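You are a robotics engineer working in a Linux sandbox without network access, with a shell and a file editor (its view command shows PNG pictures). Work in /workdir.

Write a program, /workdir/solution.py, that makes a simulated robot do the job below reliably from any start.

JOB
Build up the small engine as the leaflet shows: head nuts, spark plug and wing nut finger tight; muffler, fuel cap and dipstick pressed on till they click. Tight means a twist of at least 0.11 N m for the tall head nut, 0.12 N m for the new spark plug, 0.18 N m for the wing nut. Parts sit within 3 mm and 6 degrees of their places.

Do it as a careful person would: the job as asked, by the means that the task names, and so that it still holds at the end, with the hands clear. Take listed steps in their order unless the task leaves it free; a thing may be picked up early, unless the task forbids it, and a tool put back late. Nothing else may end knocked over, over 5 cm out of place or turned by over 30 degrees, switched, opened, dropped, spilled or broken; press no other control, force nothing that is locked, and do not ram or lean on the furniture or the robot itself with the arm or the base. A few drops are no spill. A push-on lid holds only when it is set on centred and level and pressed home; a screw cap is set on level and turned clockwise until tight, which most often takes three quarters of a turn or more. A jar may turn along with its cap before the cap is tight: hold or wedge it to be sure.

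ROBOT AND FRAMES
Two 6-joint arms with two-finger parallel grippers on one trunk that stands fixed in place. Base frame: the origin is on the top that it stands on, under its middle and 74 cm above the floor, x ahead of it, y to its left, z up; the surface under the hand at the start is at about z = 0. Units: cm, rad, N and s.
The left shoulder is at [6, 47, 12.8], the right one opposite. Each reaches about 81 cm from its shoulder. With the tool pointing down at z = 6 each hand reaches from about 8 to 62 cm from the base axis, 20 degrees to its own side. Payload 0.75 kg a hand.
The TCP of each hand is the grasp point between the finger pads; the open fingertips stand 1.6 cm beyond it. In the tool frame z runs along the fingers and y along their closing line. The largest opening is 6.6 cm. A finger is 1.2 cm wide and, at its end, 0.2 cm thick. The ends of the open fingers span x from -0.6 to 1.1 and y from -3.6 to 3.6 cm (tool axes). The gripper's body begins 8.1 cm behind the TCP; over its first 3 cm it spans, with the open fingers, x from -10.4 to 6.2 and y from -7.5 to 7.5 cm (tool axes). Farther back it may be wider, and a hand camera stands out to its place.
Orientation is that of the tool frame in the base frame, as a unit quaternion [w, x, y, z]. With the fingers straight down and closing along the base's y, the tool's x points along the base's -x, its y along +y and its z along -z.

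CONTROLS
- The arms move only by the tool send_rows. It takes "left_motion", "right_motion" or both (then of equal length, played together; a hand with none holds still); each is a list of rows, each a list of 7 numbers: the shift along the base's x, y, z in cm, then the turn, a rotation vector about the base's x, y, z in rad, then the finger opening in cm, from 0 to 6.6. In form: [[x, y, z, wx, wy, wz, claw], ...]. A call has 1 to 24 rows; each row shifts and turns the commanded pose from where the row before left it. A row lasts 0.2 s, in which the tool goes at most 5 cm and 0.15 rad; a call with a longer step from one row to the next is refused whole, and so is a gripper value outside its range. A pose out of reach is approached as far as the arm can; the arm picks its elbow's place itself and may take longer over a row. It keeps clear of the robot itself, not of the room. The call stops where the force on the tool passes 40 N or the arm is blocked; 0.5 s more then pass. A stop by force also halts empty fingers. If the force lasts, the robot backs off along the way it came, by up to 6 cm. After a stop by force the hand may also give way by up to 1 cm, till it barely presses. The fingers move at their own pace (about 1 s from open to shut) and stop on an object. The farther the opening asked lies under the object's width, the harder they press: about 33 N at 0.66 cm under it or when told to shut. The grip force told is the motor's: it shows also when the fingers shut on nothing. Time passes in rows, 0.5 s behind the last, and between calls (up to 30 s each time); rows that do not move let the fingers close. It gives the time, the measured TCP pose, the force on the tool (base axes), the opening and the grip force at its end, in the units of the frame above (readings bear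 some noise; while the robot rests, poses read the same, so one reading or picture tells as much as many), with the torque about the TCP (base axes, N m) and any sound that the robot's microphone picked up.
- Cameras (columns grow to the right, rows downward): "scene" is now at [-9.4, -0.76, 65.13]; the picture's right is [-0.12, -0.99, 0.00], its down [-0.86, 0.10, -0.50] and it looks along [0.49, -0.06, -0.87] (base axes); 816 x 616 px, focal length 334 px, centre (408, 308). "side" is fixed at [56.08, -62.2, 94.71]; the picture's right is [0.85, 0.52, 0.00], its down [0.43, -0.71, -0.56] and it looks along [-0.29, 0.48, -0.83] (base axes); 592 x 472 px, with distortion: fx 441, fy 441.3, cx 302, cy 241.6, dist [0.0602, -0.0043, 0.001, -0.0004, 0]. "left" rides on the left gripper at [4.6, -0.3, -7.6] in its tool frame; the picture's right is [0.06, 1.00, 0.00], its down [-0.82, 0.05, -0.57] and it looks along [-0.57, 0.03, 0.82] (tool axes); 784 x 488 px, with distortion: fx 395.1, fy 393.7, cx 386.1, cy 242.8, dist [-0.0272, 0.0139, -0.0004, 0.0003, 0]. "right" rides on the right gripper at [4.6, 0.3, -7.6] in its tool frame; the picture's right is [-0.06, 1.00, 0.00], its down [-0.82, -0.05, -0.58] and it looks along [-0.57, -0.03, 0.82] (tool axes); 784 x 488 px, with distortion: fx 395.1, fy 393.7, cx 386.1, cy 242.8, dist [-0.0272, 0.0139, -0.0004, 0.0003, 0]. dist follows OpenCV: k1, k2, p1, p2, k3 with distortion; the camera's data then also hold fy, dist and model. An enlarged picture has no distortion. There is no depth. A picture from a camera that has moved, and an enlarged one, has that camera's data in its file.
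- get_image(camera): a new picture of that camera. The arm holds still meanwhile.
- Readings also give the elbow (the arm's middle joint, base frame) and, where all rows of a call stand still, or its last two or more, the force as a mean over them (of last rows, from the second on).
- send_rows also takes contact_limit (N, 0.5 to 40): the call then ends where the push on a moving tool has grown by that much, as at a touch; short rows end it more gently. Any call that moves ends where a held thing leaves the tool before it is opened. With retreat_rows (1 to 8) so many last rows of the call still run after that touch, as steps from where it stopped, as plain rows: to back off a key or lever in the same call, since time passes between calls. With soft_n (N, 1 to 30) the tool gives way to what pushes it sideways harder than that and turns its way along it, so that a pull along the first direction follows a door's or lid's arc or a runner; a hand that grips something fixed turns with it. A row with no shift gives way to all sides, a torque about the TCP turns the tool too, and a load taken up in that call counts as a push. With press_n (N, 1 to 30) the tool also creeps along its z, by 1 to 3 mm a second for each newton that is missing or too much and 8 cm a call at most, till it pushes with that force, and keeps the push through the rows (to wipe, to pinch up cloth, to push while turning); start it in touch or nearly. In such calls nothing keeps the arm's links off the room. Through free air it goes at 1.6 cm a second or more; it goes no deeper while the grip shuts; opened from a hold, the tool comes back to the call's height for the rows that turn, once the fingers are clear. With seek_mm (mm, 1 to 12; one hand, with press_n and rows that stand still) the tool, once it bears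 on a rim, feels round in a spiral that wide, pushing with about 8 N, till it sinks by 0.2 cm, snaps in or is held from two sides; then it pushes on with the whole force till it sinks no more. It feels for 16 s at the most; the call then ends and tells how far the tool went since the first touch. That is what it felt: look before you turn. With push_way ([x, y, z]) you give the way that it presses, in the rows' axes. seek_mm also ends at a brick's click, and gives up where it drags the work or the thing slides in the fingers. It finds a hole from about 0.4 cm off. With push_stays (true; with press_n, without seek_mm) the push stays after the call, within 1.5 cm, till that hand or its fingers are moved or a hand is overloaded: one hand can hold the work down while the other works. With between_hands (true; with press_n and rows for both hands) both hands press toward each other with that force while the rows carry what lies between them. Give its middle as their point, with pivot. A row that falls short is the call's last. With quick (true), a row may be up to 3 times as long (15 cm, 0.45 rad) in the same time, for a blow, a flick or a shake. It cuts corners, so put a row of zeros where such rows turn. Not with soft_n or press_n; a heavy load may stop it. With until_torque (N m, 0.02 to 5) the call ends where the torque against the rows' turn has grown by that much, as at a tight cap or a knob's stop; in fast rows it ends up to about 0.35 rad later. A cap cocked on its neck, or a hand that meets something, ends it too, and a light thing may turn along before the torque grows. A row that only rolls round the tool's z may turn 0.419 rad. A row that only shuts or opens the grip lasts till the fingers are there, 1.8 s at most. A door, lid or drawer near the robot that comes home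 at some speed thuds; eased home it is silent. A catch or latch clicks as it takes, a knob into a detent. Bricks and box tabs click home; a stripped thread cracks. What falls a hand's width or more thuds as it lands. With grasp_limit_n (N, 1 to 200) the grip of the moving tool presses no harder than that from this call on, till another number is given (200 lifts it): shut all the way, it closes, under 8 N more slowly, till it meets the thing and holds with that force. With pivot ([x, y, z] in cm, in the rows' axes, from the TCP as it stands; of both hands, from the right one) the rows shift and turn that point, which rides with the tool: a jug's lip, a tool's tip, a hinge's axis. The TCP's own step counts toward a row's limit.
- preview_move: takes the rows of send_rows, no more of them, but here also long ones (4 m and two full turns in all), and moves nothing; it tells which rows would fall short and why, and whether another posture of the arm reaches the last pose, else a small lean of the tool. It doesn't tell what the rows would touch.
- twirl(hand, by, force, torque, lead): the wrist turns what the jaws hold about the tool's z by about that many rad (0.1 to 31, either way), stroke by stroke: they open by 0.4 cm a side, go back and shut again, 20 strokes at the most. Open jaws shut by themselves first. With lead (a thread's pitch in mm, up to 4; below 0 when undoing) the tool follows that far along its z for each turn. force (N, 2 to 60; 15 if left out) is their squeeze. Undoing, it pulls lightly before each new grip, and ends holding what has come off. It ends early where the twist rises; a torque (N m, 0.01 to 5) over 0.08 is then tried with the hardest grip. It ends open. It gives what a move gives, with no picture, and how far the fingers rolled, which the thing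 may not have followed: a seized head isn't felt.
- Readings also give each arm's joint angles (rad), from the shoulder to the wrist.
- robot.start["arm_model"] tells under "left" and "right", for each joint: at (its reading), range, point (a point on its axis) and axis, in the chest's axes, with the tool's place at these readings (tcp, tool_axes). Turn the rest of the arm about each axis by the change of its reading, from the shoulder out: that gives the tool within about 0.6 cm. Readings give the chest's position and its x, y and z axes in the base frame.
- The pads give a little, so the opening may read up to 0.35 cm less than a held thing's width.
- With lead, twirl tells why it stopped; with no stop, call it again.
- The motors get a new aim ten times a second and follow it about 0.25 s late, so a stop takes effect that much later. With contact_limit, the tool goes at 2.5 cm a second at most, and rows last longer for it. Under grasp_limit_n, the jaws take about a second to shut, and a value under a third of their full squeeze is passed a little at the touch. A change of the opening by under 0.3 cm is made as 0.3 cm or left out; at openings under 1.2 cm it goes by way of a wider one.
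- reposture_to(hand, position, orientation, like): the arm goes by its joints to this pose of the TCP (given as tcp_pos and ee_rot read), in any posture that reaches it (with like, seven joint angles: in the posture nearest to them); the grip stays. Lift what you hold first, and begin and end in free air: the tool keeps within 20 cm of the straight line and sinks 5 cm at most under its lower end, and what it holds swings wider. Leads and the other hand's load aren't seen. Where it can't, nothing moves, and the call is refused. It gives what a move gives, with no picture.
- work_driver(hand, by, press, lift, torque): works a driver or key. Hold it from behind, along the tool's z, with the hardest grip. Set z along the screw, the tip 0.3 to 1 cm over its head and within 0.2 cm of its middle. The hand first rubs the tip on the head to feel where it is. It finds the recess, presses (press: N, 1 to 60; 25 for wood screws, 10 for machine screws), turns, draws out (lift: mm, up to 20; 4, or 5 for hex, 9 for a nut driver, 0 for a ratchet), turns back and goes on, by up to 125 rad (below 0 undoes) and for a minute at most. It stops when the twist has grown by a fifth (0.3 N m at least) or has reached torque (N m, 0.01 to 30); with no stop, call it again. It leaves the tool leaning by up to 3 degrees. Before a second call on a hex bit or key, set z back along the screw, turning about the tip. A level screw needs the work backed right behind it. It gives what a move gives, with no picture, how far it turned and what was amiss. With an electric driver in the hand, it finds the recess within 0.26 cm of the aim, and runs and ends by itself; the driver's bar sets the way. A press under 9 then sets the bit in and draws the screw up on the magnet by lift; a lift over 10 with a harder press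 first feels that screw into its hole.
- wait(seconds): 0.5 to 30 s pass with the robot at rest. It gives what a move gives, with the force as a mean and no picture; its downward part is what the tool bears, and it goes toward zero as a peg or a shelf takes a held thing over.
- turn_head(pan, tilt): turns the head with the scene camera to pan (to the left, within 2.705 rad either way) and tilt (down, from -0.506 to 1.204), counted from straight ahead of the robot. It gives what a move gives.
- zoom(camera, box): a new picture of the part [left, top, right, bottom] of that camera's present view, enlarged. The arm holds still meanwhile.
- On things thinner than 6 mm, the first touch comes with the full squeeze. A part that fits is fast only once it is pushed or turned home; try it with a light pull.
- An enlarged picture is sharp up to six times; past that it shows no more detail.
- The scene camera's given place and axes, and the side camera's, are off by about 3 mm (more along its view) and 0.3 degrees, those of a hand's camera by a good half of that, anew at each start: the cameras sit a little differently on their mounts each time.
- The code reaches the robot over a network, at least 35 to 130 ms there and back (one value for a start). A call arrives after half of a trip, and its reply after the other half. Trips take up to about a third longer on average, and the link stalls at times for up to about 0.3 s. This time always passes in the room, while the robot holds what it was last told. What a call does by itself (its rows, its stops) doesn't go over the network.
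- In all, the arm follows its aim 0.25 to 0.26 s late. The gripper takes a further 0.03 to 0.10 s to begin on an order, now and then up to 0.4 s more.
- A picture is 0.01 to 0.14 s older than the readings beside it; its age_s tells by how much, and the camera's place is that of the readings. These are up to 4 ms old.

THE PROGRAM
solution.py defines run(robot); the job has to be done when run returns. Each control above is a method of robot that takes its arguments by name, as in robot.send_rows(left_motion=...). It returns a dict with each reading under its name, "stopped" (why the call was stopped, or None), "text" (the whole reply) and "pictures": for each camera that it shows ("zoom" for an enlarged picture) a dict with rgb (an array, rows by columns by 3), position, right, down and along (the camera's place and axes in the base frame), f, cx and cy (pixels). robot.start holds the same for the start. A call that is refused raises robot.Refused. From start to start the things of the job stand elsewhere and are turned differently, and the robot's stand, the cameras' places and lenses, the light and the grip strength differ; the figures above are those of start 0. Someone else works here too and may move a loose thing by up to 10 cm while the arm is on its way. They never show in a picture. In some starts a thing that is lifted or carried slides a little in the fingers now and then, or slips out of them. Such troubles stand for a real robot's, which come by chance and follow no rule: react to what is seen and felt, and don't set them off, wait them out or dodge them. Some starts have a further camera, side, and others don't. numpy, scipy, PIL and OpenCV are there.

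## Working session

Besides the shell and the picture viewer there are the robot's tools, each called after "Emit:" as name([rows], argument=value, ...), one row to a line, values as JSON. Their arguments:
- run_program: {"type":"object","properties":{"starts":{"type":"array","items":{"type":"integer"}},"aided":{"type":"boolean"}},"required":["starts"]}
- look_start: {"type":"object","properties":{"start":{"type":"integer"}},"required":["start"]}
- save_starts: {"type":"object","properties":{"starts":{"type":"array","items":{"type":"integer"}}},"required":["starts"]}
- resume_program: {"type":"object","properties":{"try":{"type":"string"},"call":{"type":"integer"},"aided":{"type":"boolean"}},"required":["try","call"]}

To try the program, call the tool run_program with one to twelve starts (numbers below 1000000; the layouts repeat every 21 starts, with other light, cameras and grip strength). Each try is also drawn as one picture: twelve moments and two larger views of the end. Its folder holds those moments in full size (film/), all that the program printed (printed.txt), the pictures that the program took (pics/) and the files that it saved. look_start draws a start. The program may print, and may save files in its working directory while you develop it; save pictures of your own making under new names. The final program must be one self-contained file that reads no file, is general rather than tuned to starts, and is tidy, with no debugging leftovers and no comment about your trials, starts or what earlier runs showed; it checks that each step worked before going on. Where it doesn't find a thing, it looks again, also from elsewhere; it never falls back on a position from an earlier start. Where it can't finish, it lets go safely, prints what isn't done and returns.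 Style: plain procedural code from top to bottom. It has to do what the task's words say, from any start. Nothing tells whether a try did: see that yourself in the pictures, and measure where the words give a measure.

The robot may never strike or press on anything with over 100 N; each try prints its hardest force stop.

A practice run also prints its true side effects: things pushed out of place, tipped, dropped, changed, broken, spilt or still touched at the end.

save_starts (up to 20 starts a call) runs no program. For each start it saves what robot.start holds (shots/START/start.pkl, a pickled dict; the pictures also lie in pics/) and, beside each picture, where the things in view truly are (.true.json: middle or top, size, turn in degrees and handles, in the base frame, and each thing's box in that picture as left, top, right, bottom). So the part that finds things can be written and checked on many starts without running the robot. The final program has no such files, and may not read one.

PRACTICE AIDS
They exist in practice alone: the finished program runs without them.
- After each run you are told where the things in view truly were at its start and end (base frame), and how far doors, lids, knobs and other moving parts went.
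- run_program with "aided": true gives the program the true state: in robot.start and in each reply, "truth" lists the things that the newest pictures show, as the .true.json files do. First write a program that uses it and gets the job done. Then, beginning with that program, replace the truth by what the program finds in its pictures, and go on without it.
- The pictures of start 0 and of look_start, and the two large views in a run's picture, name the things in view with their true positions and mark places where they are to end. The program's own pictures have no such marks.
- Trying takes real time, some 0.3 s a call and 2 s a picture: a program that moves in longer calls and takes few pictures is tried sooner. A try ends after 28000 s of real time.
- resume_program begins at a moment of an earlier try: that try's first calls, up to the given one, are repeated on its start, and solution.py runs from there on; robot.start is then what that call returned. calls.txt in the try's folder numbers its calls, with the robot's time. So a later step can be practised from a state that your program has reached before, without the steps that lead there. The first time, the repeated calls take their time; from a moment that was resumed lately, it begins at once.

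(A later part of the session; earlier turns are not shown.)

```bash
cd /workdir; (python3 t_plan.py 0 1 2 3 4 5 6 7 8 9 > /tmp/tp_a.txt 2>&1 &) ; (python3 t_plan.py 10 11 12 13 14 15 16 17 18 19 > /tmp/tp_b.txt 2>&1 &); cat src/a_base.py src/b_arm.py src/c_solids.py src/d_robot_shape.py
```

```text
"""Builds up the small engine as its leaflet shows.

Every thing is described by a few simple solids. Their edges are fitted to the pictures, which tells
where the engine and the parts are, where the hands truly stand and how a part sits in the fingers.
The same solids serve to choose grasps and paths that touch nothing else. Units: cm, rad, N.
"""
from contextlib import suppress
from functools import lru_cache
from itertools import product
from types import SimpleNamespace

import cv2
import numpy as np
from scipy.ndimage import map_coordinates
from scipy.sparse.csgraph import dijkstra
from scipy.spatial import ConvexHull
from scipy.spatial.transform import Rotation

DEG = np.pi / 180
UP = np.array([0.0, 0.0, 1.0])
norm = np.linalg.norm


# ---------------------------------------------------------------- poses

def turn(vector):
    return cv2.Rodrigues(np.asarray(vector, float))[0]


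def turn_vector(rotation):
    return Rotation.from_matrix(rotation).as_rotvec()


def about_x(angle):
    return turn([angle, 0, 0])


def about_y(angle):
    return turn([0, angle, 0])


def about_z(angle):
    return turn([0, 0, angle])


def pose(place=(0, 0, 0), rotation=np.eye(3)):
    result = np.zeros(np.broadcast_shapes(np.shape(place)[:-1], np.shape(rotation)[:-2]) + (4, 4))
    result[..., :3, :3], result[..., :3, 3], result[..., 3, 3] = rotation, place, 1
    return result


def inverse(frame):
    back = frame[..., :3, :3].swapaxes(-1, -2)
    return pose(-(back @ frame[..., :3, 3:])[..., 0], back)


def place(frame, points):
    """Points given in a frame (or in each of many frames), in the frame's own surroundings."""
    turned_points = np.asarray(points, float) @ frame[..., :3, :3].swapaxes(-1, -2)
    return turned_points + (frame[..., None, :3, 3] if frame.ndim > 2 and np.ndim(points) > 1 else frame[..., :3, 3])


def shifted(frame, shift):
    return pose(frame[..., :3, 3] + shift, frame[..., :3, :3])


def backed(tool, distance):
    return tool @ pose(-UP * distance)


def turned(frame, vector, pivot):
    rotation = turn(vector)
    return pose(pivot + rotation @ (frame[:3, 3] - pivot), rotation @ frame[:3, :3])


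def difference(start, end):
    """The shift and the turn that lead from one pose to another."""
    return np.r_[end[:3, 3] - start[:3, 3], turn_vector(end[:3, :3] @ start[:3, :3].T)]


def unit(vectors):
    return vectors / np.maximum(norm(vectors, axis=-1, keepdims=True), 1e-9)


def wrapped(angle, period=2 * np.pi):
    return (angle + period / 2) % period - period / 2


def heading(vector):
    return np.arctan2(vector[1], vector[0])


def tilt(frame):
    return np.arccos(np.clip(frame[2, 2], -1, 1))


def along(direction, origin=(0, 0, 0)):
    """A frame whose z points along the direction."""
    direction = unit(np.asarray(direction, float))
    return pose(origin, about_z(heading(direction)) @ about_y(np.arccos(direction[2])))




# ---------------------------------------------------------------- the arms' geometry

HANDS = ('left', 'right')
SHOULDER = {'left': np.array([6.0, 47.0, 12.8]), 'right': np.array([6.0, -47.0, 12.8])}
UPPER_ARM, ELBOW_BEND, FOREARM, HAND = np.hypot(30, 5.955), np.arctan2(5.955, 30), 30.0, 19.97

world = SimpleNamespace()  # all that is known of the robot and the room
FIRST_ERROR = {'scene': 4, 'left': 10, 'right': 25}  # where each one's errors begin in world.errors
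ERROR_SPREADS = np.r_[1e3, 1e3, 0.1, 1.0,  # the engine's place and turn
                      0.3, 0.3, 0.5, [0.3 * DEG] * 3,  # the scene camera
                      ([0.02, 0.01, 0.012, 0.06, 0.04, 0.05] + [0.7, 0.7, 0.15] + [0.15] * 3 + [0.2 * DEG] * 3) * 2]  # each arm's joints, stand and camera


def joint_errors(hand):
    return world.errors[FIRST_ERROR[hand]:][:6]


def stand_error(hand):
    return world.errors[FIRST_ERROR[hand]:][6:9]


def other(hand):
    return HANDS[hand == 'left']


def spins(axis, angles):
    """Rotations about the y (1) or z (2) axis for an array of angles."""
    a, b = (axis + 1) % 3, (axis + 2) % 3
    result = np.zeros(np.shape(angles) + (3, 3))
    result[..., axis, axis] = 1
    result[..., a, a] = result[..., b, b] = np.cos(angles)
    result[..., b, a], result[..., a, b] = np.sin(angles), -np.sin(angles)
    return result


def arm_links(hand, joints):
    """The elbow, the wrist and the tool's pose for one or many sets of joint angles."""
    q = np.moveaxis(np.asarray(joints, float), -1, 0)
    waist = spins(2, q[0])
    elbow = SHOULDER[hand] + stand_error(hand) + (waist @ spins(1, q[1] + ELBOW_BEND))[..., 2] * UPPER_ARM
    forearm = waist @ spins(1, q[1] + q[2])
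    wrist = elbow + forearm[..., 2] * FOREARM
    rotation = forearm @ spins(2, q[3]) @ spins(1, q[4]) @ spins(2, q[5])
    return elbow, wrist, pose(wrist + rotation[..., 2] * HAND, rotation)


def forward(hand, joints):
    return arm_links(hand, joints)[2]


def backward(hand, tool):
    """The joint angles for one or many poses of the tool; a pose too far off gives a straight elbow."""
    x, y, z = np.moveaxis(tool[..., :3, 3] - tool[..., :3, 2] * HAND - SHOULDER[hand] - stand_error(hand), -1, 0)
    bend = np.arccos(np.clip((x * x + y * y + z * z - UPPER_ARM ** 2 - FOREARM ** 2) / (2 * UPPER_ARM * FOREARM), -1, 1))
    waist = np.arctan2(y, x)
    lift = np.arctan2(np.hypot(x, y), z) - np.arctan2(FOREARM * np.sin(bend), UPPER_ARM + FOREARM * np.cos(bend))
    rest = (spins(2, waist) @ spins(1, lift + bend)).swapaxes(-1, -2) @ tool[..., :3, :3]
    return np.stack([waist, lift - ELBOW_BEND, bend + ELBOW_BEND, np.arctan2(rest[..., 1, 2], rest[..., 0, 2]),
                     np.arccos(rest[..., 2, 2].clip(-1, 1)), np.arctan2(rest[..., 2, 1], -rest[..., 2, 0])], -1)
# ---------------------------------------------------------------- solids

def lathe(outline, at=(0, 0), axis=UP, hollow=False, edges=True):
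    """A turned solid; its outline of (radius, height) runs from the foot outward, up and back."""
    return SimpleNamespace(outline=np.array(outline, float), span=None, frame=along(axis, (*at, 0)[:3]),
                           hollow=hollow, edges=edges)


def rod(radius, low, high, at=(0, 0), **more):
    return lathe([(0, low), (radius, low), (radius, high), (0, high)], at, **more)


def pipe(radius, start, end, **more):
    way = np.subtract(end, start)
    return rod(radius, 0, norm(way), start, axis=way, **more)


def ring(radius, height, at=(0, 0)):
    """No more than a circular edge."""
    return lathe([(radius, height), (radius + 1e-3, height)], at)


def prism(outline, low, high, frame=np.eye(4), hollow=False, edges=True):
    return SimpleNamespace(outline=np.array(outline, float), span=(low, high), frame=frame,
                           hollow=hollow, edges=edges)


def polygon(radius, corners, centre=(0, 0), phase=0.0):
    angles = phase + np.arange(corners) * 2 * np.pi / corners
    return np.c_[np.cos(angles), np.sin(angles)] * radius + centre


def oblong(x0, x1, y0, y1, radius=0.0):
    corners = [(x1 - radius, y1 - radius), (x0 + radius, y1 - radius),
               (x0 + radius, y0 + radius), (x1 - radius, y0 + radius)]
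    arc = np.linspace(0, np.pi / 2, 6 if radius else 1)
    return np.array([(x + radius * np.cos(k * np.pi / 2 + a), y + radius * np.sin(k * np.pi / 2 + a))
                     for k, (x, y) in enumerate(corners) for a in arc])


def outline_distance(outline, u, v, skip_axis):
    """Signed distance of plane points from a closed outline."""
    nearest, inside = np.full(u.shape, 1e6, np.float32), np.zeros(u.shape, bool)
    for (u0, v0), (u1, v1) in zip(outline.tolist(), np.roll(outline, -1, 0).tolist()):
        du, dv = u1 - u0, v1 - v0
        if dv:
            inside ^= ((v0 > v) != (v1 > v)) & (u < u0 + (v - v0) * du / dv)
        if not (skip_axis and u0 == u1 == 0):
            share = np.clip(((u - u0) * du + (v - v0) * dv) / (du * du + dv * dv + 1e-12), 0, 1)
            nearest = np.minimum(nearest, (u - u0 - share * du) ** 2 + (v - v0 - share * dv) ** 2)
    return np.where(inside, -1, 1) * np.sqrt(nearest)


def solid_distance(solid, points):
    x, y, z = np.moveaxis(place(inverse(solid.frame), points).astype(np.float32), -1, 0)
    if solid.span is None:
        return outline_distance(solid.outline, np.hypot(x, y), z, True)
    side = outline_distance(solid.outline, x, y, False)
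    end = np.maximum(solid.span[0] - z, z - solid.span[1])
    return np.minimum(np.maximum(side, end), 0) + np.hypot(np.maximum(side, 0), np.maximum(end, 0))


def solid_box(solid):
    low, high = solid.outline.min(0), solid.outline.max(0)
    spans = [(-high[0], high[0])] * 2 + [(low[1], high[1])] if solid.span is None else \
        [*zip(low, high), solid.span]
    corners = place(solid.frame, list(product(*spans)))
    return corners.min(0), corners.max(0)


def spread(length, pitch, least=1, most=40):
    count = int(np.clip(round(length / pitch), least, most))
    return (np.arange(count) + 0.5) / count


def solid_edges(solid, pitch):
    """Samples of a solid's creases (point, tangent) and of the lines that may become its contour."""
    creases, flanks = [np.zeros((0, 6))], [np.zeros((0, 16))]
    frame, outline = solid.frame, solid.outline
    ways = np.roll(outline, -1, 0) - outline
    for corner, way, before in zip(outline[len(outline) < 3:], ways, np.roll(ways, 1, 0)):
        sharp = unit(way) @ unit(before) < np.cos(25 * DEG)
        lines = []
        if solid.span is not None:
            lines = [(np.r_[corner, z], np.r_[way, 0]) for z in solid.span]
            lines += [(np.r_[corner, solid.span[0]], UP * np.ptp(solid.span))] * bool(sharp)
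        else:
            if sharp and corner[0] > 0:
                angles = 2 * np.pi * spread(2 * np.pi * corner[0], pitch, 12, 48)
                ring = np.c_[np.cos(angles), np.sin(angles), 0 * angles]
                creases.append(np.c_[place(frame, ring * corner[0] + UP * corner[1]),
                                     np.cross(UP, ring) @ frame[:3, :3].T])
            if abs(way[1]) > 0.05 and corner[0] + way[0] / 2 > 0:
                flanks += [np.r_[frame[:3, 3], frame[:3, :3].T.ravel(), corner + share * way,
                                 way[0] / way[1], side][None]
                           for share in spread(norm(way), pitch) for side in (-1, 1)]
        for start, line in lines:
            points = start + spread(norm(line), pitch)[:, None] * line
            creases.append(np.c_[place(frame, points), np.tile(frame[:3, :3] @ unit(line), (len(points), 1))])
    return np.vstack(creases), np.vstack(flanks)


def contour(flanks, eye):
    """Where the turned flanks are grazed by the view from the eye."""
    origin, axes = flanks[:, :3], flanks[:, 3:12].reshape(-1, 3, 3)
    radius, height, slope, side = flanks[:, 12:].T
    x, y, z = np.einsum('nij,nj->in', axes, eye - origin)
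    cosine = (radius + slope * (z - height)) / np.maximum(np.hypot(x, y), 1e-6)
    angle = np.arctan2(y, x) + side * np.arccos(np.clip(cosine, -1, 1))
    outward = axes[:, 0] * np.cos(angle)[:, None] + axes[:, 1] * np.sin(angle)[:, None]
    points = origin + outward * radius[:, None] + axes[:, 2] * height[:, None]
    return np.c_[points, unit(outward * slope[:, None] + axes[:, 2])], np.abs(cosine) < 0.98


def build(solids, pitch, step, margin):
    """A shape: a grid of signed distances from the solids, and the samples of their edges."""
    boxes = [solid_box(solid) for solid in solids]
    low = np.min([box[0] for box in boxes], 0) - margin
    high = np.max([box[1] for box in boxes], 0) + margin
    grid = np.full(np.ceil((high - low) / step).astype(int) + 1, margin, np.float32)
    for solid, box in zip(solids, boxes):
        if len(solid.outline) < 3:
            continue
        first = np.floor((box[0] - margin - low) / step + 1e-6).astype(int)
        last = np.minimum(np.ceil((box[1] + margin - low) / step).astype(int) + 1, grid.shape)
        for x in range(first[0], last[0], 16):
            block = np.s_[x:min(x + 16, last[0]), first[1]:last[1], first[2]:last[2]]
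            distance = solid_distance(solid, np.moveaxis(np.mgrid[block], 0, -1) * step + low)
            grid[block] = np.maximum(grid[block], -distance) if solid.hollow else \
                np.minimum(grid[block], distance)
    samples = [solid_edges(solid, pitch) for solid in solids if solid.edges] or [(np.zeros((0, 6)), np.zeros((0, 16)))]
    grid = np.round(grid.clip(-margin, margin) * 127 / margin).astype(np.int8)
    return SimpleNamespace(grid=grid, low=low, high=high, step=step, margin=margin, solids=solids,
                           middle=(low + high) / 2, size=norm(high - low - 2 * margin) / 2,
                           creases=np.vstack([s[0] for s in samples]), flanks=np.vstack([s[1] for s in samples]))


def box_corners(shape, frame):
    return place(frame, list(product(*zip(shape.low, shape.high))))


def distance_to(shape, points):
    """Signed distance of points (in the shape's frame) from it, at most the shape's margin."""
    cells = (points.reshape(-1, 3) - shape.low) / shape.step
    result = np.full(len(cells), shape.margin, np.float32)
    near = ((cells >= 0) & (cells <= np.array(shape.grid.shape) - 1)).all(1)
    result[near] = map_coordinates(shape.grid, cells[near].T, np.float32, order=1) * shape.margin / 127
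    return result.reshape(points.shape[:-1])


# ---------------------------------------------------------------- the hand's shape (tool frame)

TIP = 1.6
FINGER_SECTIONS = [  # z, x from, x to, inner y, outer y, when shut
    (1.65, -0.55, 1.0, 0.0, 0.2), (-0.2, -1.0, 1.1, 0.05, 0.95), (-3.7, -2.0, 1.95, 0.4, 2.35),
    (-4.6, -2.3, 2.75, 0.45, 2.5), (-5.8, -2.6, 2.75, 0.45, 2.55), (-8.2, -2.0, 2.0, 0.45, 2.55)]
HAND_BLOCKS = [  # rail, motor, camera, bracket
    list(product((-2.0, 2.0), (-7.5, 7.5), (-8.0, -11.2))),
    list(product((-3.6, 2.9), (-2.4, 2.4), (-9.2, -21.0))),
    [(x, y, z) for x, z in ((5.0, -7.2), (6.2, -8.7), (4.8, -9.7), (2.0, -9.3), (2.0, -8.4)) for y in (-1.3, 1.3)],
    [(x, y, z) for x, z in ((-9.6, -9.9), (-10.6, -12.6), (-6.6, -14.2), (-3.4, -13.4), (-3.4, -11.4))
     for y in (-2.8, 2.8)]]


def hand_pieces(opening):
    """The corners of the convex pieces that the hand is made of."""
    rings = [[(x, y + opening / 2, z) for x in (x0, x1) for y in (y0, y1)] for z, x0, x1, y0, y1 in FINGER_SECTIONS]
    finger = [np.vstack(rings[:2]), np.vstack(rings[1:3]), np.vstack(rings[2:])]
    return [piece * [1, side, 1] for piece in finger for side in (-1, 1)] + [np.array(b) for b in HAND_BLOCKS]


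def hull_planes(corners, margin):
    return np.unique(ConvexHull(corners).equations.round(6), axis=0) - [0, 0, 0, margin]


def skin(corners, pitch):
    """Points all over a convex piece."""
    points = [corners]
    for triangle in corners[ConvexHull(corners).simplices]:
        count = int(np.ceil(norm(triangle - np.roll(triangle, 1, 0), axis=1).max() / pitch))
        points.append([(i, j, count - i - j) for i in range(count + 1) for j in range(count + 1 - i)] @ triangle / count)
    points = np.vstack(points)
    return np.vstack([corners, points[np.unique(np.round(points / pitch), axis=0, return_index=True)[1]]])


@lru_cache(None)
def shut_hand():
    """Balls (x, y, z, radius) that cover the shut hand, and the side to which each moves as it opens."""
    balls = []
    for piece, pitch, side in zip(hand_pieces(0), np.repeat([0.35, 0.6, 1.0, 2.2, 2.2], 2), [-1, 1] * 3 + [0] * 4):
        points = skin(piece, pitch)
        radii = np.interp(-points[:, 2], [0.5, 4], [0, 0.45]) if side else np.ones(len(points))
        balls.append(np.c_[points, radii, np.full(len(points), side)])
    return np.vstack(balls)


def hand_balls(opening):
    balls = shut_hand()
    return balls[:, :4] + np.outer(balls[:, 4], [0, opening / 2, 0, 0])


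def link_corners(start, end, half):
    """A box round one of the arm's links."""
    return place(along(end - start, start), list(product((-half, half), (-half, half), (-half, norm(end - start) + half))))


POSTS = [((0, 0), 2.6, 70), ((0, 0), 5.5, 5)] + \
    [(SHOULDER[hand][:2], half, top) for hand in HANDS for half, top in ((10.15, 0.85), (6.6, 17))]  # octagons
POST_CORNERS = [np.array([(*corner, z) for corner in polygon(1.083 * half + 0.3, 8, at, np.pi / 8) for z in (0, top)])
                for at, half, top in POSTS]
```

```bash
cd /workdir; cat src/e_vision.py src/f_things.py
```

```text
# ---------------------------------------------------------------- fitting shapes to pictures

RAY_STEPS = np.cumsum(np.r_[np.linspace(0.07, 0.45, 40), np.linspace(0.5, 1.0, 40)])


def make_view(picture, frame=None):
    """A picture with its camera; hulls and things list what may stand in the way."""
    if frame is None:
        axes = np.array([picture['right'], picture['down'], picture['along']]).T
        frame = pose(picture['position'], Rotation.from_matrix(axes).as_matrix())
    return SimpleNamespace(rgb=picture['rgb'], frame=frame, levels={}, hulls=[], things=[],
                           focal=np.array([picture['f'], picture.get('fy', picture['f'])]),
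                           centre=np.array([picture['cx'], picture['cy']]) - 0.5,
                           dist=np.array(picture.get('dist', np.zeros(5)), float),
                           size=np.array(picture['rgb'].shape[1::-1]))


def project(view, points):
    local = place(inverse(view.frame), points)
    depth = np.maximum(local[..., 2], 1e-3)
    x, y = local[..., 0] / depth, local[..., 1] / depth
    k1, k2, p1, p2, _ = view.dist
    r2 = np.minimum(x * x + y * y, 4.0)
    bend = 1 + k1 * r2 + k2 * r2 * r2
    return np.stack([x * bend + 2 * p1 * x * y + p2 * (r2 + 2 * x * x),
                     y * bend + p1 * (r2 + 2 * y * y) + 2 * p2 * x * y], -1) * view.focal + view.centre


def in_picture(view, pixels):
    return ((pixels > 4) & (pixels < view.size - 5)).all(-1)


def shows_in(view, corners):
    """Whether something with these corners may reach into the picture."""
    pixels = project(view, corners)
    return place(inverse(view.frame), corners)[:, 2].max() > 0 and (pixels.max(0) > 0).all() and (pixels.min(0) < view.size).all()


def pixels_per_cm(view, point):
    return view.focal[0] / max(place(inverse(view.frame), point)[2], 1.0)


def level_image(view, level):
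    """The logarithm of the picture, halved in size so many times."""
    if level not in view.levels:
        view.levels[level] = cv2.pyrDown(level_image(view, level - 1)) if level else \
            cv2.GaussianBlur(np.log(view.rgb.astype(np.float32) + 16), (0, 0), 0.7)
    return view.levels[level]


def sample(image, pixels):
    flat = pixels.reshape(len(pixels), -1, 2).astype(np.float32)
    values = cv2.remap(image, flat, None, cv2.INTER_LINEAR, borderMode=cv2.BORDER_REPLICATE)
    return values.reshape(pixels.shape[:-1] + image.shape[2:])


def hidden_by_shape(shape, frame, points, eye, margin=0.0):
    points, eye = place(inverse(frame), points), place(inverse(frame), eye)
    ways = unit(eye - points)
    ahead = np.einsum('ij,ij->i', shape.middle - points, ways)
    near = norm(points + ways * np.maximum(ahead, 0)[:, None] - shape.middle, axis=1) < shape.size + margin
    if not near.any():
        return near
    start = np.maximum(ahead[near] - shape.size, 0)[:, None]
    steps = np.minimum(start + RAY_STEPS[RAY_STEPS < 2 * shape.size], norm(eye - points[near], axis=1)[:, None])
    rays = points[near, None] + ways[near, None] * steps[..., None]
    near[near] = distance_to(shape, rays).min(1) < margin - 0.2 * shape.step
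    return near


def hidden_by_hull(planes, points, eye):
    height, rate = points @ planes[:, :3].T + planes[:, 3], (eye - points) @ planes[:, :3].T
    cut = -height / np.where(np.abs(rate) < 1e-9, 1e-9, rate)
    return np.where(rate < 0, cut, 0).max(1).clip(0) < np.where(rate >= 0, cut, 1).min(1).clip(max=1)


def unhidden(view, points, margin=0.0):
    """Which of the points the view shows."""
    eye = view.frame[:3, 3]
    seen = in_picture(view, project(view, points))
    for planes in view.hulls:
        seen[seen] = ~hidden_by_hull(planes - [0, 0, 0, margin], points[seen], eye)
    for shape, frame in view.things:
        seen[seen] = ~hidden_by_shape(shape, frame, points[seen], eye, margin)
    return seen


def own_edges(shape, frame, eye, most):
    """Edge samples, in the shape's frame, that the shape itself doesn't hide."""
    eye = place(inverse(frame), eye)
    grazed, real = contour(shape.flanks, eye)
    edges = np.vstack([shape.creases, grazed[real]])
    edges = edges[np.abs(distance_to(shape, edges[:, :3])) < 0.6 * shape.step]
    edges = edges[norm(np.cross(edges[:, 3:], unit(eye - edges[:, :3])), axis=1) > 0.25]
    edges = edges[np.linspace(0, len(edges) - 1, min(len(edges), most)).astype(int)]
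    return edges[~hidden_by_shape(shape, np.eye(4), edges[:, :3], eye)]


def visible_edges(shape, frame, view, most=2500):
    edges = own_edges(shape, frame, view.frame[:3, 3], most)
    return edges[unhidden(view, place(frame, edges[:, :3]))]


def edge_pixels(view, frame, edges):
    """Where edge samples fall in the picture, and their normals there."""
    pixels = project(view, place(frame, edges[:, :3]))
    tangents = unit(project(view, place(frame, edges[:, :3] + 0.01 * edges[:, 3:])) - pixels)
    return pixels, tangents[:, ::-1] * [-1, 1]


def seek_edges(view, pixels, normals, reach):
    """The offset along each normal to the likeliest edge within reach, and how sure that edge is."""
    level = int(np.clip(np.log2(reach / 4), 0, 3))
    pitch = max(reach / 6, 0.5)
    count = int(np.ceil(reach / pitch)) + 2
    offsets = np.arange(-count, count + 1) * pitch
    line = (pixels[:, None] + normals[:, None] * offsets[:, None]) / 2 ** level
    aside = 1.2 * (normals[:, ::-1] * [-1, 1])[:, None]
    image = level_image(view, level)
    before, middle, after = (sample(image, line + k * aside) for k in (-1, 0, 1))
    profile = before + middle + after
    slope = norm(profile[:, 2:] - profile[:, :-2], axis=-1) / (6 * pitch / 2 ** level)
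    askew = norm(after - before, axis=-1)[:, 2:-2] / 2.4
    left, peak, right = slope[:, :-2], slope[:, 1:-1], slope[:, 2:]
    sure = (peak > left) * (peak >= right) * peak ** 2 / (peak ** 2 + 6 * askew ** 2 + 0.035 ** 2)
    merit = sure * peak ** 0.3 * np.exp(-(offsets[2:-2] / reach) ** 2)
    best = np.arange(len(pixels)), merit.argmax(1)
    fine = (left - right)[best] / np.minimum(2 * (left - 2 * peak + right)[best], -1e-9)
    return offsets[2:-2][best[1]] + pitch * fine.clip(-0.5, 0.5), sure[best]


def freedom(pivot, shifts, turns, axes=np.eye(3)):
    """How uncertain a pose is: the spreads along and about three axes through a pivot."""
    twists = np.zeros((6, 6))
    twists[:3, :3], twists[3:, 3:] = axes * shifts, axes * turns
    return SimpleNamespace(pivot=np.array(pivot, float), twists=twists)


def moved(frame, free, amounts):
    twist = free.twists @ amounts
    return shifted(turned(frame, twist[3:], free.pivot), twist[:3])


def edge_rates(view, points, normals, free):
    """How many pixels each point moves along its normal for each of the freedoms."""
    base = project(view, points)
    gradient = np.stack([((project(view, points + 1e-3 * axis) - base) * normals).sum(1) * 1e3
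                         for axis in np.eye(3)], 1)
    return np.c_[gradient, np.cross(points - free.pivot, gradient)] @ free.twists


def fit(shape, start, views, free, reaches, amounts=None, most=2500):
    """Fits a shape's pose to the edges in some views; each reach (cm) gives a finer round."""
    amounts = np.zeros(6) if amounts is None else np.array(amounts, float)
    information, score, count = np.eye(6), 0.0, 0
    for stage, reach in enumerate(reaches):
        frame = moved(start, free, amounts)
        if stage in (0, len(reaches) // 2):
            samples = [(view, visible_edges(shape, frame, view, most)) for view in views]
        rows = []
        for view, edges in samples:
            if len(edges) >= 8:
                points = place(frame, edges[:, :3])
                scale = pixels_per_cm(view, np.median(points, 0))
                span = max(reach * scale, 1.6)
                pixels, normals = edge_pixels(view, frame, edges)
                offsets, sure = seek_edges(view, pixels, normals, span)
                noise = np.hypot(0.3, 0.008 * scale) * np.sqrt(1 + len(edges) / 60) + 0.1 * span
                rows.append(np.c_[edge_rates(view, points, normals, free), offsets, sure,
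                                  np.tile([span, noise, np.hypot(0.8, 0.025 * scale)], (len(edges), 1))])
        if not rows:
            break
        rows = np.vstack(rows)
        rates, (offsets, sure, span, noise, tolerance) = rows[:, :6], rows[:, 6:].T
        change = np.zeros(6)
        for width in (0.7, 0.5, 0.35, 0.3):
            weights = sure / (1 + ((offsets - rates @ change) / (width * span)) ** 2) ** 2 / noise ** 2
            information = np.eye(6) + (rates.T * weights) @ rates
            change = np.linalg.solve(information, (rates.T * weights) @ offsets - amounts)
        amounts += change
        score = np.mean(sure * np.exp(-0.5 * ((offsets - rates @ change) / tolerance) ** 2))
        count = len(rows)
    return SimpleNamespace(frame=moved(start, free, amounts), amounts=amounts, score=score, count=count,
                           free=free, information=information)


def direction_image(view, level):
    """The doubled angle of the edges in the picture, as complex numbers of length one at most."""
    if ('direction', level) not in view.levels:
        image = level_image(view, level)
        gradient = (cv2.Sobel(image, -1, 1, 0) + 1j * cv2.Sobel(image, -1, 0, 1)) / 8
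        doubled = (gradient ** 2).sum(-1) / ((np.abs(gradient) ** 2).sum(-1) + 0.05 ** 2)
        view.levels['direction', level] = cv2.GaussianBlur(
            np.dstack([doubled.real, doubled.imag]), (0, 0), 0.8).view(np.complex64)[..., 0]
    return view.levels['direction', level]


def slide_scores(view, pixels, normals, level, reach):
    """How well edge samples match the picture for each shift up to reach (pixels of that level)."""
    image = direction_image(view, level)
    cells = np.round(pixels / 2 ** level).astype(int)
    low, high = cells.min(0) - reach, cells.max(0) + reach + 1
    patch = cv2.warpAffine(image[..., None].view(np.float32), np.c_[np.eye(2), -low], tuple(high - low),
                           flags=cv2.INTER_NEAREST)
    stencil = np.zeros((*(high - low - 2 * reach)[::-1], 2), np.float32)
    doubled = (normals @ [1, 1j]) ** 2
    np.add.at(stencil, tuple((cells - low - reach).T[::-1]), np.c_[doubled.real, doubled.imag])
    return cv2.matchTemplate(patch, stencil, cv2.TM_CCORR) / len(pixels)


def best_shifts(scores, level, count):
    """The highest peaks of slide_scores, as (score, shift in pixels)."""
    rows, columns = np.nonzero(scores == cv2.dilate(scores, np.ones((3, 3))))
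    order = np.argsort(-scores[rows, columns])[:count]
    return [(scores[rows[k], columns[k]], (np.array([columns[k], rows[k]]) - len(scores) // 2) * 2 ** level)
            for k in order]


def amounts_for_shift(view, point, free, shift):
    """The least unlikely change of pose that moves a point by a shift in the picture."""
    rates = edge_rates(view, np.array([point, point]), np.eye(2), free)
    return rates.T @ np.linalg.solve(rates @ rates.T + np.eye(2), shift)


def search(shape, starts, views, free, reach, tries=3, most=2500):
    """Fits a shape that may be up to reach (cm) off one of some starting poses."""
    grain, guesses = np.clip(shape.size / 30, 0.04, 0.16), []
    for view in views:
        scale, peaks = pixels_per_cm(view, place(starts[0], shape.middle)), []
        level = int(np.clip(round(np.log2(grain * scale)), 0, 3))
        for start in starts:
            edges = visible_edges(shape, start, view, min(most, 1200))
            if len(edges) >= 8:
                scores = slide_scores(view, *edge_pixels(view, start, edges), level, int(reach * scale / 2 ** level) + 1)
                peaks += [(score, start, shift) for score, shift in best_shifts(scores, level, tries)]
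        peaks = sorted(peaks, key=lambda peak: -peak[0])[:tries]
        guesses += [(start, amounts_for_shift(view, place(start, shape.middle), free, shift))
                    for score, start, shift in peaks if score >= 0.65 * peaks[0][0]]
    reaches = (grain * np.array([4, 3, 2, 1.4, 1, 0.7, 0.5])).clip(0.04)
    fits = [fit(shape, start, views, free, reaches, amounts, most) for start, amounts in [*guesses, (starts[0], None)]]
    enough = 0.5 * max(result.count for result in fits)
    return max(fits, key=lambda result: result.score * (result.count >= enough) - 0.002 * result.amounts @ result.amounts)


# ---------------------------------------------------------------- the engine (origin under its deck)

DECK = 16.0
STUDS = [(-3.0, 4.0), (3.6, -4.0), (3.0, 4.0), (-3.6, -4.0)]
SEATS = {'intake valve': (-1.6, -2.6, 1.34), 'exhaust valve': (1.6, -2.6, 1.14)}
NECK, OIL_TUBE, CARBURETTOR, SPIGOT = (1.2, 11.2), (-6.8, 7.0), (-3.0, -10.5), (6.6, -8.8)


def engine_solids():
    solids = [prism(oblong(-8.5, 8.5, -11.5, 13.5), 0, 0.5),
              prism(oblong(-5.0, 5.0, -6.5, 6.5, 1.0), 0.3, 9.1, edges=False),
              prism(oblong(-4.6, 4.6, -5.1, 5.1, 1.0), 8.5, DECK - 0.5, edges=False),
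              prism(oblong(-4.7, 4.7, -5.2, 5.2, 1.0), DECK - 0.6, DECK),
              rod(2.34, DECK - 0.15, DECK + 1, (0, 1.3), hollow=True, edges=False),
              rod(2.32, DECK - 1, DECK, (0, 1.3))]
    solids += [prism(polygon(0.58, 6, (x, y)), 0.3, 1.06) for x in (-7.2, 7.2) for y in (-10.2, 12.2)]
    for x, y, radius in SEATS.values():
        solids += [lathe([(0, 9), (0.33, 9), (0.33, DECK - 1.2), (radius, DECK - 0.2), (radius, 17), (0, 17)],
                         (x, y), hollow=True, edges=False), ring(radius, DECK, (x, y))]
    for stud in STUDS[:2]:
        solids += [rod(0.6, DECK - 0.7, 17, stud, hollow=True, edges=False), ring(0.6, DECK, stud)]
    solids += [lathe([(0, 15), (0.38, 15), (0.38, 19.1), (0.29, 19.23), (0, 19.23)], stud) for stud in STUDS]
    return solids + [
        prism(oblong(-4.9, 5.2, 7.4, 14.7, 1.0), 7.6, 14.4, edges=False),
        rod(1.54, 10, 15, NECK, hollow=True, edges=False),
        lathe([(1.54, 13.9), (1.84, 13.9), (1.84, 15.7), (1.54, 15.7)], NECK),
        lathe([(0.6, 4), (0.98, 4), (0.98, 13.5), (0.6, 13.5)], OIL_TUBE),
        lathe([(0, 8.6), (1.7, 8.6), (2.0, 10.45), (1.6, 10.75), (1.6, 14.8), (2.02, 14.8), (2.02, 15.0),
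               (0.28, 15.0), (0.28, 20.1), (0.18, 20.2), (0, 20.2)], CARBURETTOR),
        pipe(1.2, (*CARBURETTOR, 12.6), (-3, -4, 12.6), edges=False),
        lathe([(0, 12.5), (1.34, 12.5), (1.34, 12.8), (0.86, 12.8), (0.86, 14.4), (0.76, 14.5), (0, 14.5)], SPIGOT),
        pipe(0.85, (*SPIGOT, 12.6), (*SPIGOT, 11.1), edges=False),
        pipe(0.85, (*SPIGOT, 11.1), (2.5, -4.5, 11.6), edges=False),
        pipe(5.4, (-7.05, 0, 6.4), (-4.85, 0, 6.4)),
        pipe(4.0, (-8.7, 0, 6.4), (-7, 0, 6.4), edges=False),
        pipe(0.6, (-7.7, -2.6, 11.5), (-7.7, -5.4, 9.5), edges=False),
        pipe(0.4, (5.6, 8, 7.9), (5.6, -6, 8.1), edges=False), pipe(0.4, (5.6, -6, 8.1), (-2, -10, 9.1), edges=False),
        pipe(1.0, (4, 0, 6.4), (8.4, 0, 6.4), edges=False)]


# ---------------------------------------------------------------- the parts (origin at the foot, z up as fitted)

PLUG_HOLE = (0.0, -1.2)
HEAD_FOOT = DECK + 0.2
BOSS, PLUG_BOSS = 2.0, 3.0
STAND_TOP, RACK_TOP, RACK_HOLES = 1.2, 4.0, (-7.2, -2.4, 2.4, 7.2)


def valve_solids(radius):
    return [lathe([(0, 0), (0.2, 0), (0.29, 0.12), (0.29, 5.88), (radius, 6.8), (radius, 7), (0, 7)])]


def gasket_solids():
    holes = [(0.64, stud) for stud in STUDS] + [(2.35, (0, 1.3)), (2.0, (0, -1.4)), (1.27, (-1.6, -2.6)), (1.27, (1.6, -2.6))]
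    return [prism(oblong(-4.7, 4.7, -5.2, 5.2, 1.0), 0, 0.2)] + \
        [solid for radius, at in holes for solid in (rod(radius, -1, 1, at, hollow=True, edges=False), ring(radius, 0.2, at))]


def head_solids():
    solids = [prism(oblong(-4.7, 4.7, -5.2, 5.2, 1.0), 0, 1.15)]
    for y in 0.9 * np.arange(-5.5, 6):
        spans = [(-1.55, 1.55)] if abs(y) > 3 else [(-4.55, -1.2), (1.2, 4.55)] if y < 0 else [(-4.55, 4.55)]
        solids += [prism(oblong(*span, y - 0.14, y + 0.14), 0.8, 2.4 if abs(y) > 3 else 2.9) for span in spans]
    for at, inner, outer, top in [*zip(STUDS, (0.63, 0.63, 0.47, 0.47), [1.08] * 4, [BOSS] * 4), (PLUG_HOLE, 0.71, 1.35, PLUG_BOSS)]:
        solids += [rod(inner, -1, 4, at, hollow=True, edges=False), lathe([(inner, 0), (outer, 0), (outer, top), (inner, top)], at)]
    return solids


def wing_nut_solids():
    wing = np.array([(0.7, 0.24), (1.09, 0.24), (1.77, 1.24), (1.6, 2.0), (0.9, 1.9), (0.7, 0.85)])
    return [lathe([(0.32, 0), (0.74, 0), (0.74, 0.92), (0.32, 0.92)])] + \
        [prism(wing * [side, 1], -0.175, 0.175, pose(rotation=about_x(90 * DEG))) for side in (-1, 1)]


SOLIDS = {
    'engine': engine_solids(),
    'intake valve': valve_solids(1.2),
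    'exhaust valve': valve_solids(1.0),
    'dowel sleeve': [lathe([(0.44, 0), (0.5, 0), (0.6, 0.4), (0.6, 1.0), (0.5, 1.4), (0.44, 1.4)])],
    'gasket': gasket_solids(),
    'head': head_solids(),
    'head nut': [rod(1.05, 0, 0.25), prism(polygon(0.866, 6), 0.1, 2.8), rod(0.43, -1, 4, hollow=True, edges=False),
                 ring(0.43, 2.8), ring(0.43, 0)],
    'spark plug': [lathe([(0, 0), (0.6, 0), (0.69, 0.12), (0.69, 1.4), (0, 1.4)]), prism(polygon(1.205, 6), 1.33, 2.66),
                   lathe([(0, 2.5), (0.62, 2.5), (0.6, 6.02), (0.33, 6.3), (0.31, 7.0), (0.21, 7.2), (0, 7.2)])],
    'pan': [lathe([(0.32, 0), (2.9, 0), (2.9, 1.3), (2.75, 1.3), (2.75, 0.2), (0.32, 0.2)])],
    'element': [lathe([(1.4, 0), (2.55, 0), (2.55, 3.6), (1.4, 3.6)]), ring(2.53, 0.38), ring(2.53, 3.22)],
    'lid': [lathe([(2.7, 0), (2.9, 0), (2.9, 0.9), (2.76, 1.2), (0.34, 1.2), (0.34, 1.0), (2.7, 1.0)])],
    'wing nut': wing_nut_solids(),
    'strainer': [lathe([(0, 0), (1.2, 0), (1.33, 0.25), (1.33, 3.0), (1.7, 3.0), (1.7, 3.2), (1.12, 3.2), (1.12, 0.3), (0, 0.3)])],
    'fuel cap': [lathe([(1.9, 0), (2.35, 0), (2.35, 1.75), (0, 2.0), (0, 1.3), (1.9, 1.3)])],
    'dipstick': [lathe([(0, 0), (0.19, 0), (0.19, 6.3), (0.58, 6.8), (0.58, 7.7), (1.15, 7.7), (1.15, 9.67), (0.86, 10), (0, 10)])],
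    'muffler': [lathe([(1.0, 0), (1.34, 0), (1.34, 1.9), (2.09, 2.7), (2.09, 4.4), (2.17, 4.6), (2.09, 4.8), (2.09, 6.8),
                       (1.59, 7.5), (0, 7.5), (0, 1.8), (1.0, 1.8)])],
    'rack': [prism(oblong(-2.8, 2.8, -10, 10), 0, RACK_TOP)] + [ring(0.35, RACK_TOP, (0, y)) for y in RACK_HOLES],
    'leaflet': [prism([(0, 0), (19, 0), (15, 26.4)], -21, 21, pose(rotation=about_x(90 * DEG)))],
    'stand': [prism(oblong(-4.8, 4.8, y - 0.42, y + 0.42), 0, STAND_TOP) for y in (-1.8, 2.55)] + [prism(oblong(-0.8, 0.8, -1.8, 2.5), 0, 0.6)],
}


@lru_cache(None)
def shape_of(name):
    """The fine shape, for the pictures."""
    size = max(np.ptp(solid_box(solid), axis=0).max() for solid in SOLIDS[name])
    return build(SOLIDS[name], np.clip(size / 40, 0.1, 0.3), max(min(size / 100, 0.15), size / 170, 0.05), 0.3)


@lru_cache(None)
def bulk_of(name):
    """The coarse shape, for keeping clear."""
    return build(SOLIDS[name], 0.8, 0.2 if name in KINDS else 0.3, 5.0 if name == 'engine' else 3.0)


def kind(seats, entry, let_go, grips, rests, perches=(), folds=0, spread=0.8, squeeze=200, stop=0.0, thread=None, top=None):
    """What the job needs to know of a kind of part.

    seats: its places on the engine. entry: how high above the seat it first meets the engine.
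    let_go: the heights at which it may be let go, the best first.
    rests: the tilts and spins at which it may be set down. perches: others at which it may be found.
    folds: its symmetry, 0 if round. spread: how far the fingers open to let go. squeeze: the hardest grip that it bears.
    stop: how high it stays until it is screwed down along its thread, or pressed home on its top.
    """
    return SimpleNamespace(seats=[pose(seat) for seat in seats], entry=entry, let_go=let_go, grips=grips, rests=rests,
                           poses=[*rests, *perches], folds=folds, spread=spread, squeeze=squeeze, stop=stop, thread=thread, top=top)


def grip(at, width, depth, cost=0.0, closing=(0, 1, 0), sink=0.0):
    """A place on a part (or a height on its axis) that is held so far beyond the TCP.

    Dear grips only serve to shift the part. In a narrow gap, the fingers sink further once they are nearly shut.
    """
    return SimpleNamespace(at=np.array(at if np.ndim(at) else UP * at, float), width=width, depth=depth, cost=cost,
                           closing=closing, sink=sink)


def thread(pitch, twist, hold, shut=0.0, play=0.0):
    """A thread's pitch, the twist (N m) to which it is tightened, and the grip for turning.

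    Fingers that push against wings only shut so far, and have some play before they meet them.
    """
    return SimpleNamespace(pitch=pitch, twist=twist, hold=hold, shut=shut, play=play)


DEAR, CROSSWISE = 1.0, (1, 0, 0)
UPRIGHT, LYING, UPSIDE_DOWN = (0, 0), (90, 0), (180, 0)


def valve_kind(name, lean, radius):
    grips = [grip(3.7, 0.58, 1.25), grip(4.8, 0.58, 1.25, 0.8), grip(1.8, 0.58, 1.25, DEAR), grip(6.85, 2 * radius, 1.2, DEAR)]
    return kind([(*SEATS[name][:2], DECK - 7)], 6.0, [4.4, 4.9, 3.5], grips, [(lean, 0)], [UPSIDE_DOWN], spread=2 * radius, top=7.0)


KINDS = {  # in the leaflet's order
    'intake valve': valve_kind('intake valve', 82.3, 1.2),
    'exhaust valve': valve_kind('exhaust valve', 84.0, 1.0),
    'dowel sleeve': kind([(*stud, DECK - 0.7) for stud in STUDS[:2]], 3.93, [0.4, 0.9, 1.6],
                         [grip(0.85, 1.2, 1.25), grip(0.7, 1.4, 1.25, DEAR, UP)], [UPRIGHT, LYING]),
    'gasket': kind([(0, 0, DECK)], 3.23, [0.55, 0.9],
                   [grip((0, -4.3, 0.1), 1.8, 1.35)] + [grip((x, -0.2, 0.1), 3.0, 1.35, 0, CROSSWISE) for x in (-3.2, 3.2)],
                   [UPRIGHT], folds=1, spread=0.6, squeeze=15),
    'head': kind([(0, 0, HEAD_FOOT)], 3.03, [0.0], [grip((0, -0.08, 2.75), 4.94, 1.35, sink=0.45)], [UPRIGHT], folds=1, spread=0.1),
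    'head nut': kind([(*stud, HEAD_FOOT + BOSS) for stud in STUDS], 1.03, [0.45],
                     [grip(1.9, 1.73, 1.15), grip(1.4, 2.8, 1.15, DEAR, UP)], [UPRIGHT, (97, 0)], [UPSIDE_DOWN],
                     folds=6, stop=0.75, thread=thread(0.125, 0.2, grip(1.9, 1.73, 0.85))),
    'spark plug': kind([(*PLUG_HOLE, HEAD_FOOT + PLUG_BOSS - 1.25)], 1.25, [0.3], [grip(2.1, 2.3, 1.05)], [LYING], [UPRIGHT],
                       folds=6, stop=0.51, thread=thread(0.125, 0.22, grip(2.05, 2.42, 1.0))),
    'pan': kind([(*CARBURETTOR, 15.0)], 5.2, [0.0], [grip(0.8, 5.8, 1.1)], [UPRIGHT]),
    'element': kind([(*CARBURETTOR, 15.3)], 4.9, [0.0], [grip(3.2, 5.1, 1.0)], [UPRIGHT], [LYING], squeeze=15),
    'lid': kind([(*CARBURETTOR, 18.0)], 1.3, [0.0], [grip(0.65, 5.8, 1.2)], [UPRIGHT]),
    'wing nut': kind([(*CARBURETTOR, 19.2)], 1.0, [0.45],
                     [grip(1.25, 3.54, 1.15, 0, CROSSWISE), grip((0, 0.45, 0.46), 0.92, 1.25, DEAR, UP),
                      grip((1.27, 0, 1.55), 0.9, 1.15, DEAR + 0.5, CROSSWISE)], [UPRIGHT, (90, 20), (90, -20), (117, 0)], [LYING],
                     folds=2, stop=0.6, thread=thread(0.1, 0.28, grip(1.25, 3.6, 0.85), 1.65, 0.6)),
    'strainer': kind([(*NECK, 12.7)], 3.0, [0.5, 1.0], [grip(3.1, 3.4, 1.2)], [UPRIGHT, (97, 0)], [UPSIDE_DOWN], squeeze=15),
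    'fuel cap': kind([(*NECK, 14.5)], 1.2, [0.4], [grip(1.1, 4.7, 1.0)], [UPRIGHT], stop=0.4, top=2.0),
    'dipstick': kind([(*OIL_TUBE, 5.8)], 7.7, [0.5], [grip(8.8, 2.3, 0.9)], [(83, 0)], stop=0.25, top=10.0),
    'muffler': kind([(*SPIGOT, 12.8)], 1.7, [0.5], [grip(3.7, 4.18, 0.8), grip(5.7, 4.18, 0.8, 0.1)],
                    [UPRIGHT, LYING], [UPSIDE_DOWN], stop=0.25, top=7.5),
}

TINTS = {  # how much brighter and redder than the table (logarithms)
    'intake valve': (-0.4, 0.05), 'exhaust valve': (-1.0, 0.36), 'dowel sleeve': (-0.52, 0.27), 'gasket': (-1.0, 0.95),
    'head': (-0.47, 0), 'head nut': (-1.0, 0), 'spark plug': (-0.2, 0), 'pan': (-1.05, 0), 'element': (-0.7, 0.65),
    'lid': (-0.65, 0.82), 'wing nut': (-0.4, 0.1), 'strainer': (-0.37, 0), 'fuel cap': (-1.2, 0.03),
    'dipstick': (-0.4, 0.5), 'muffler': (-0.58, 0.07), 'rack': (-0.41, 0.4)}
RACK_FEET = {'spark plug': 2.75, 'dipstick': 0.3}
```

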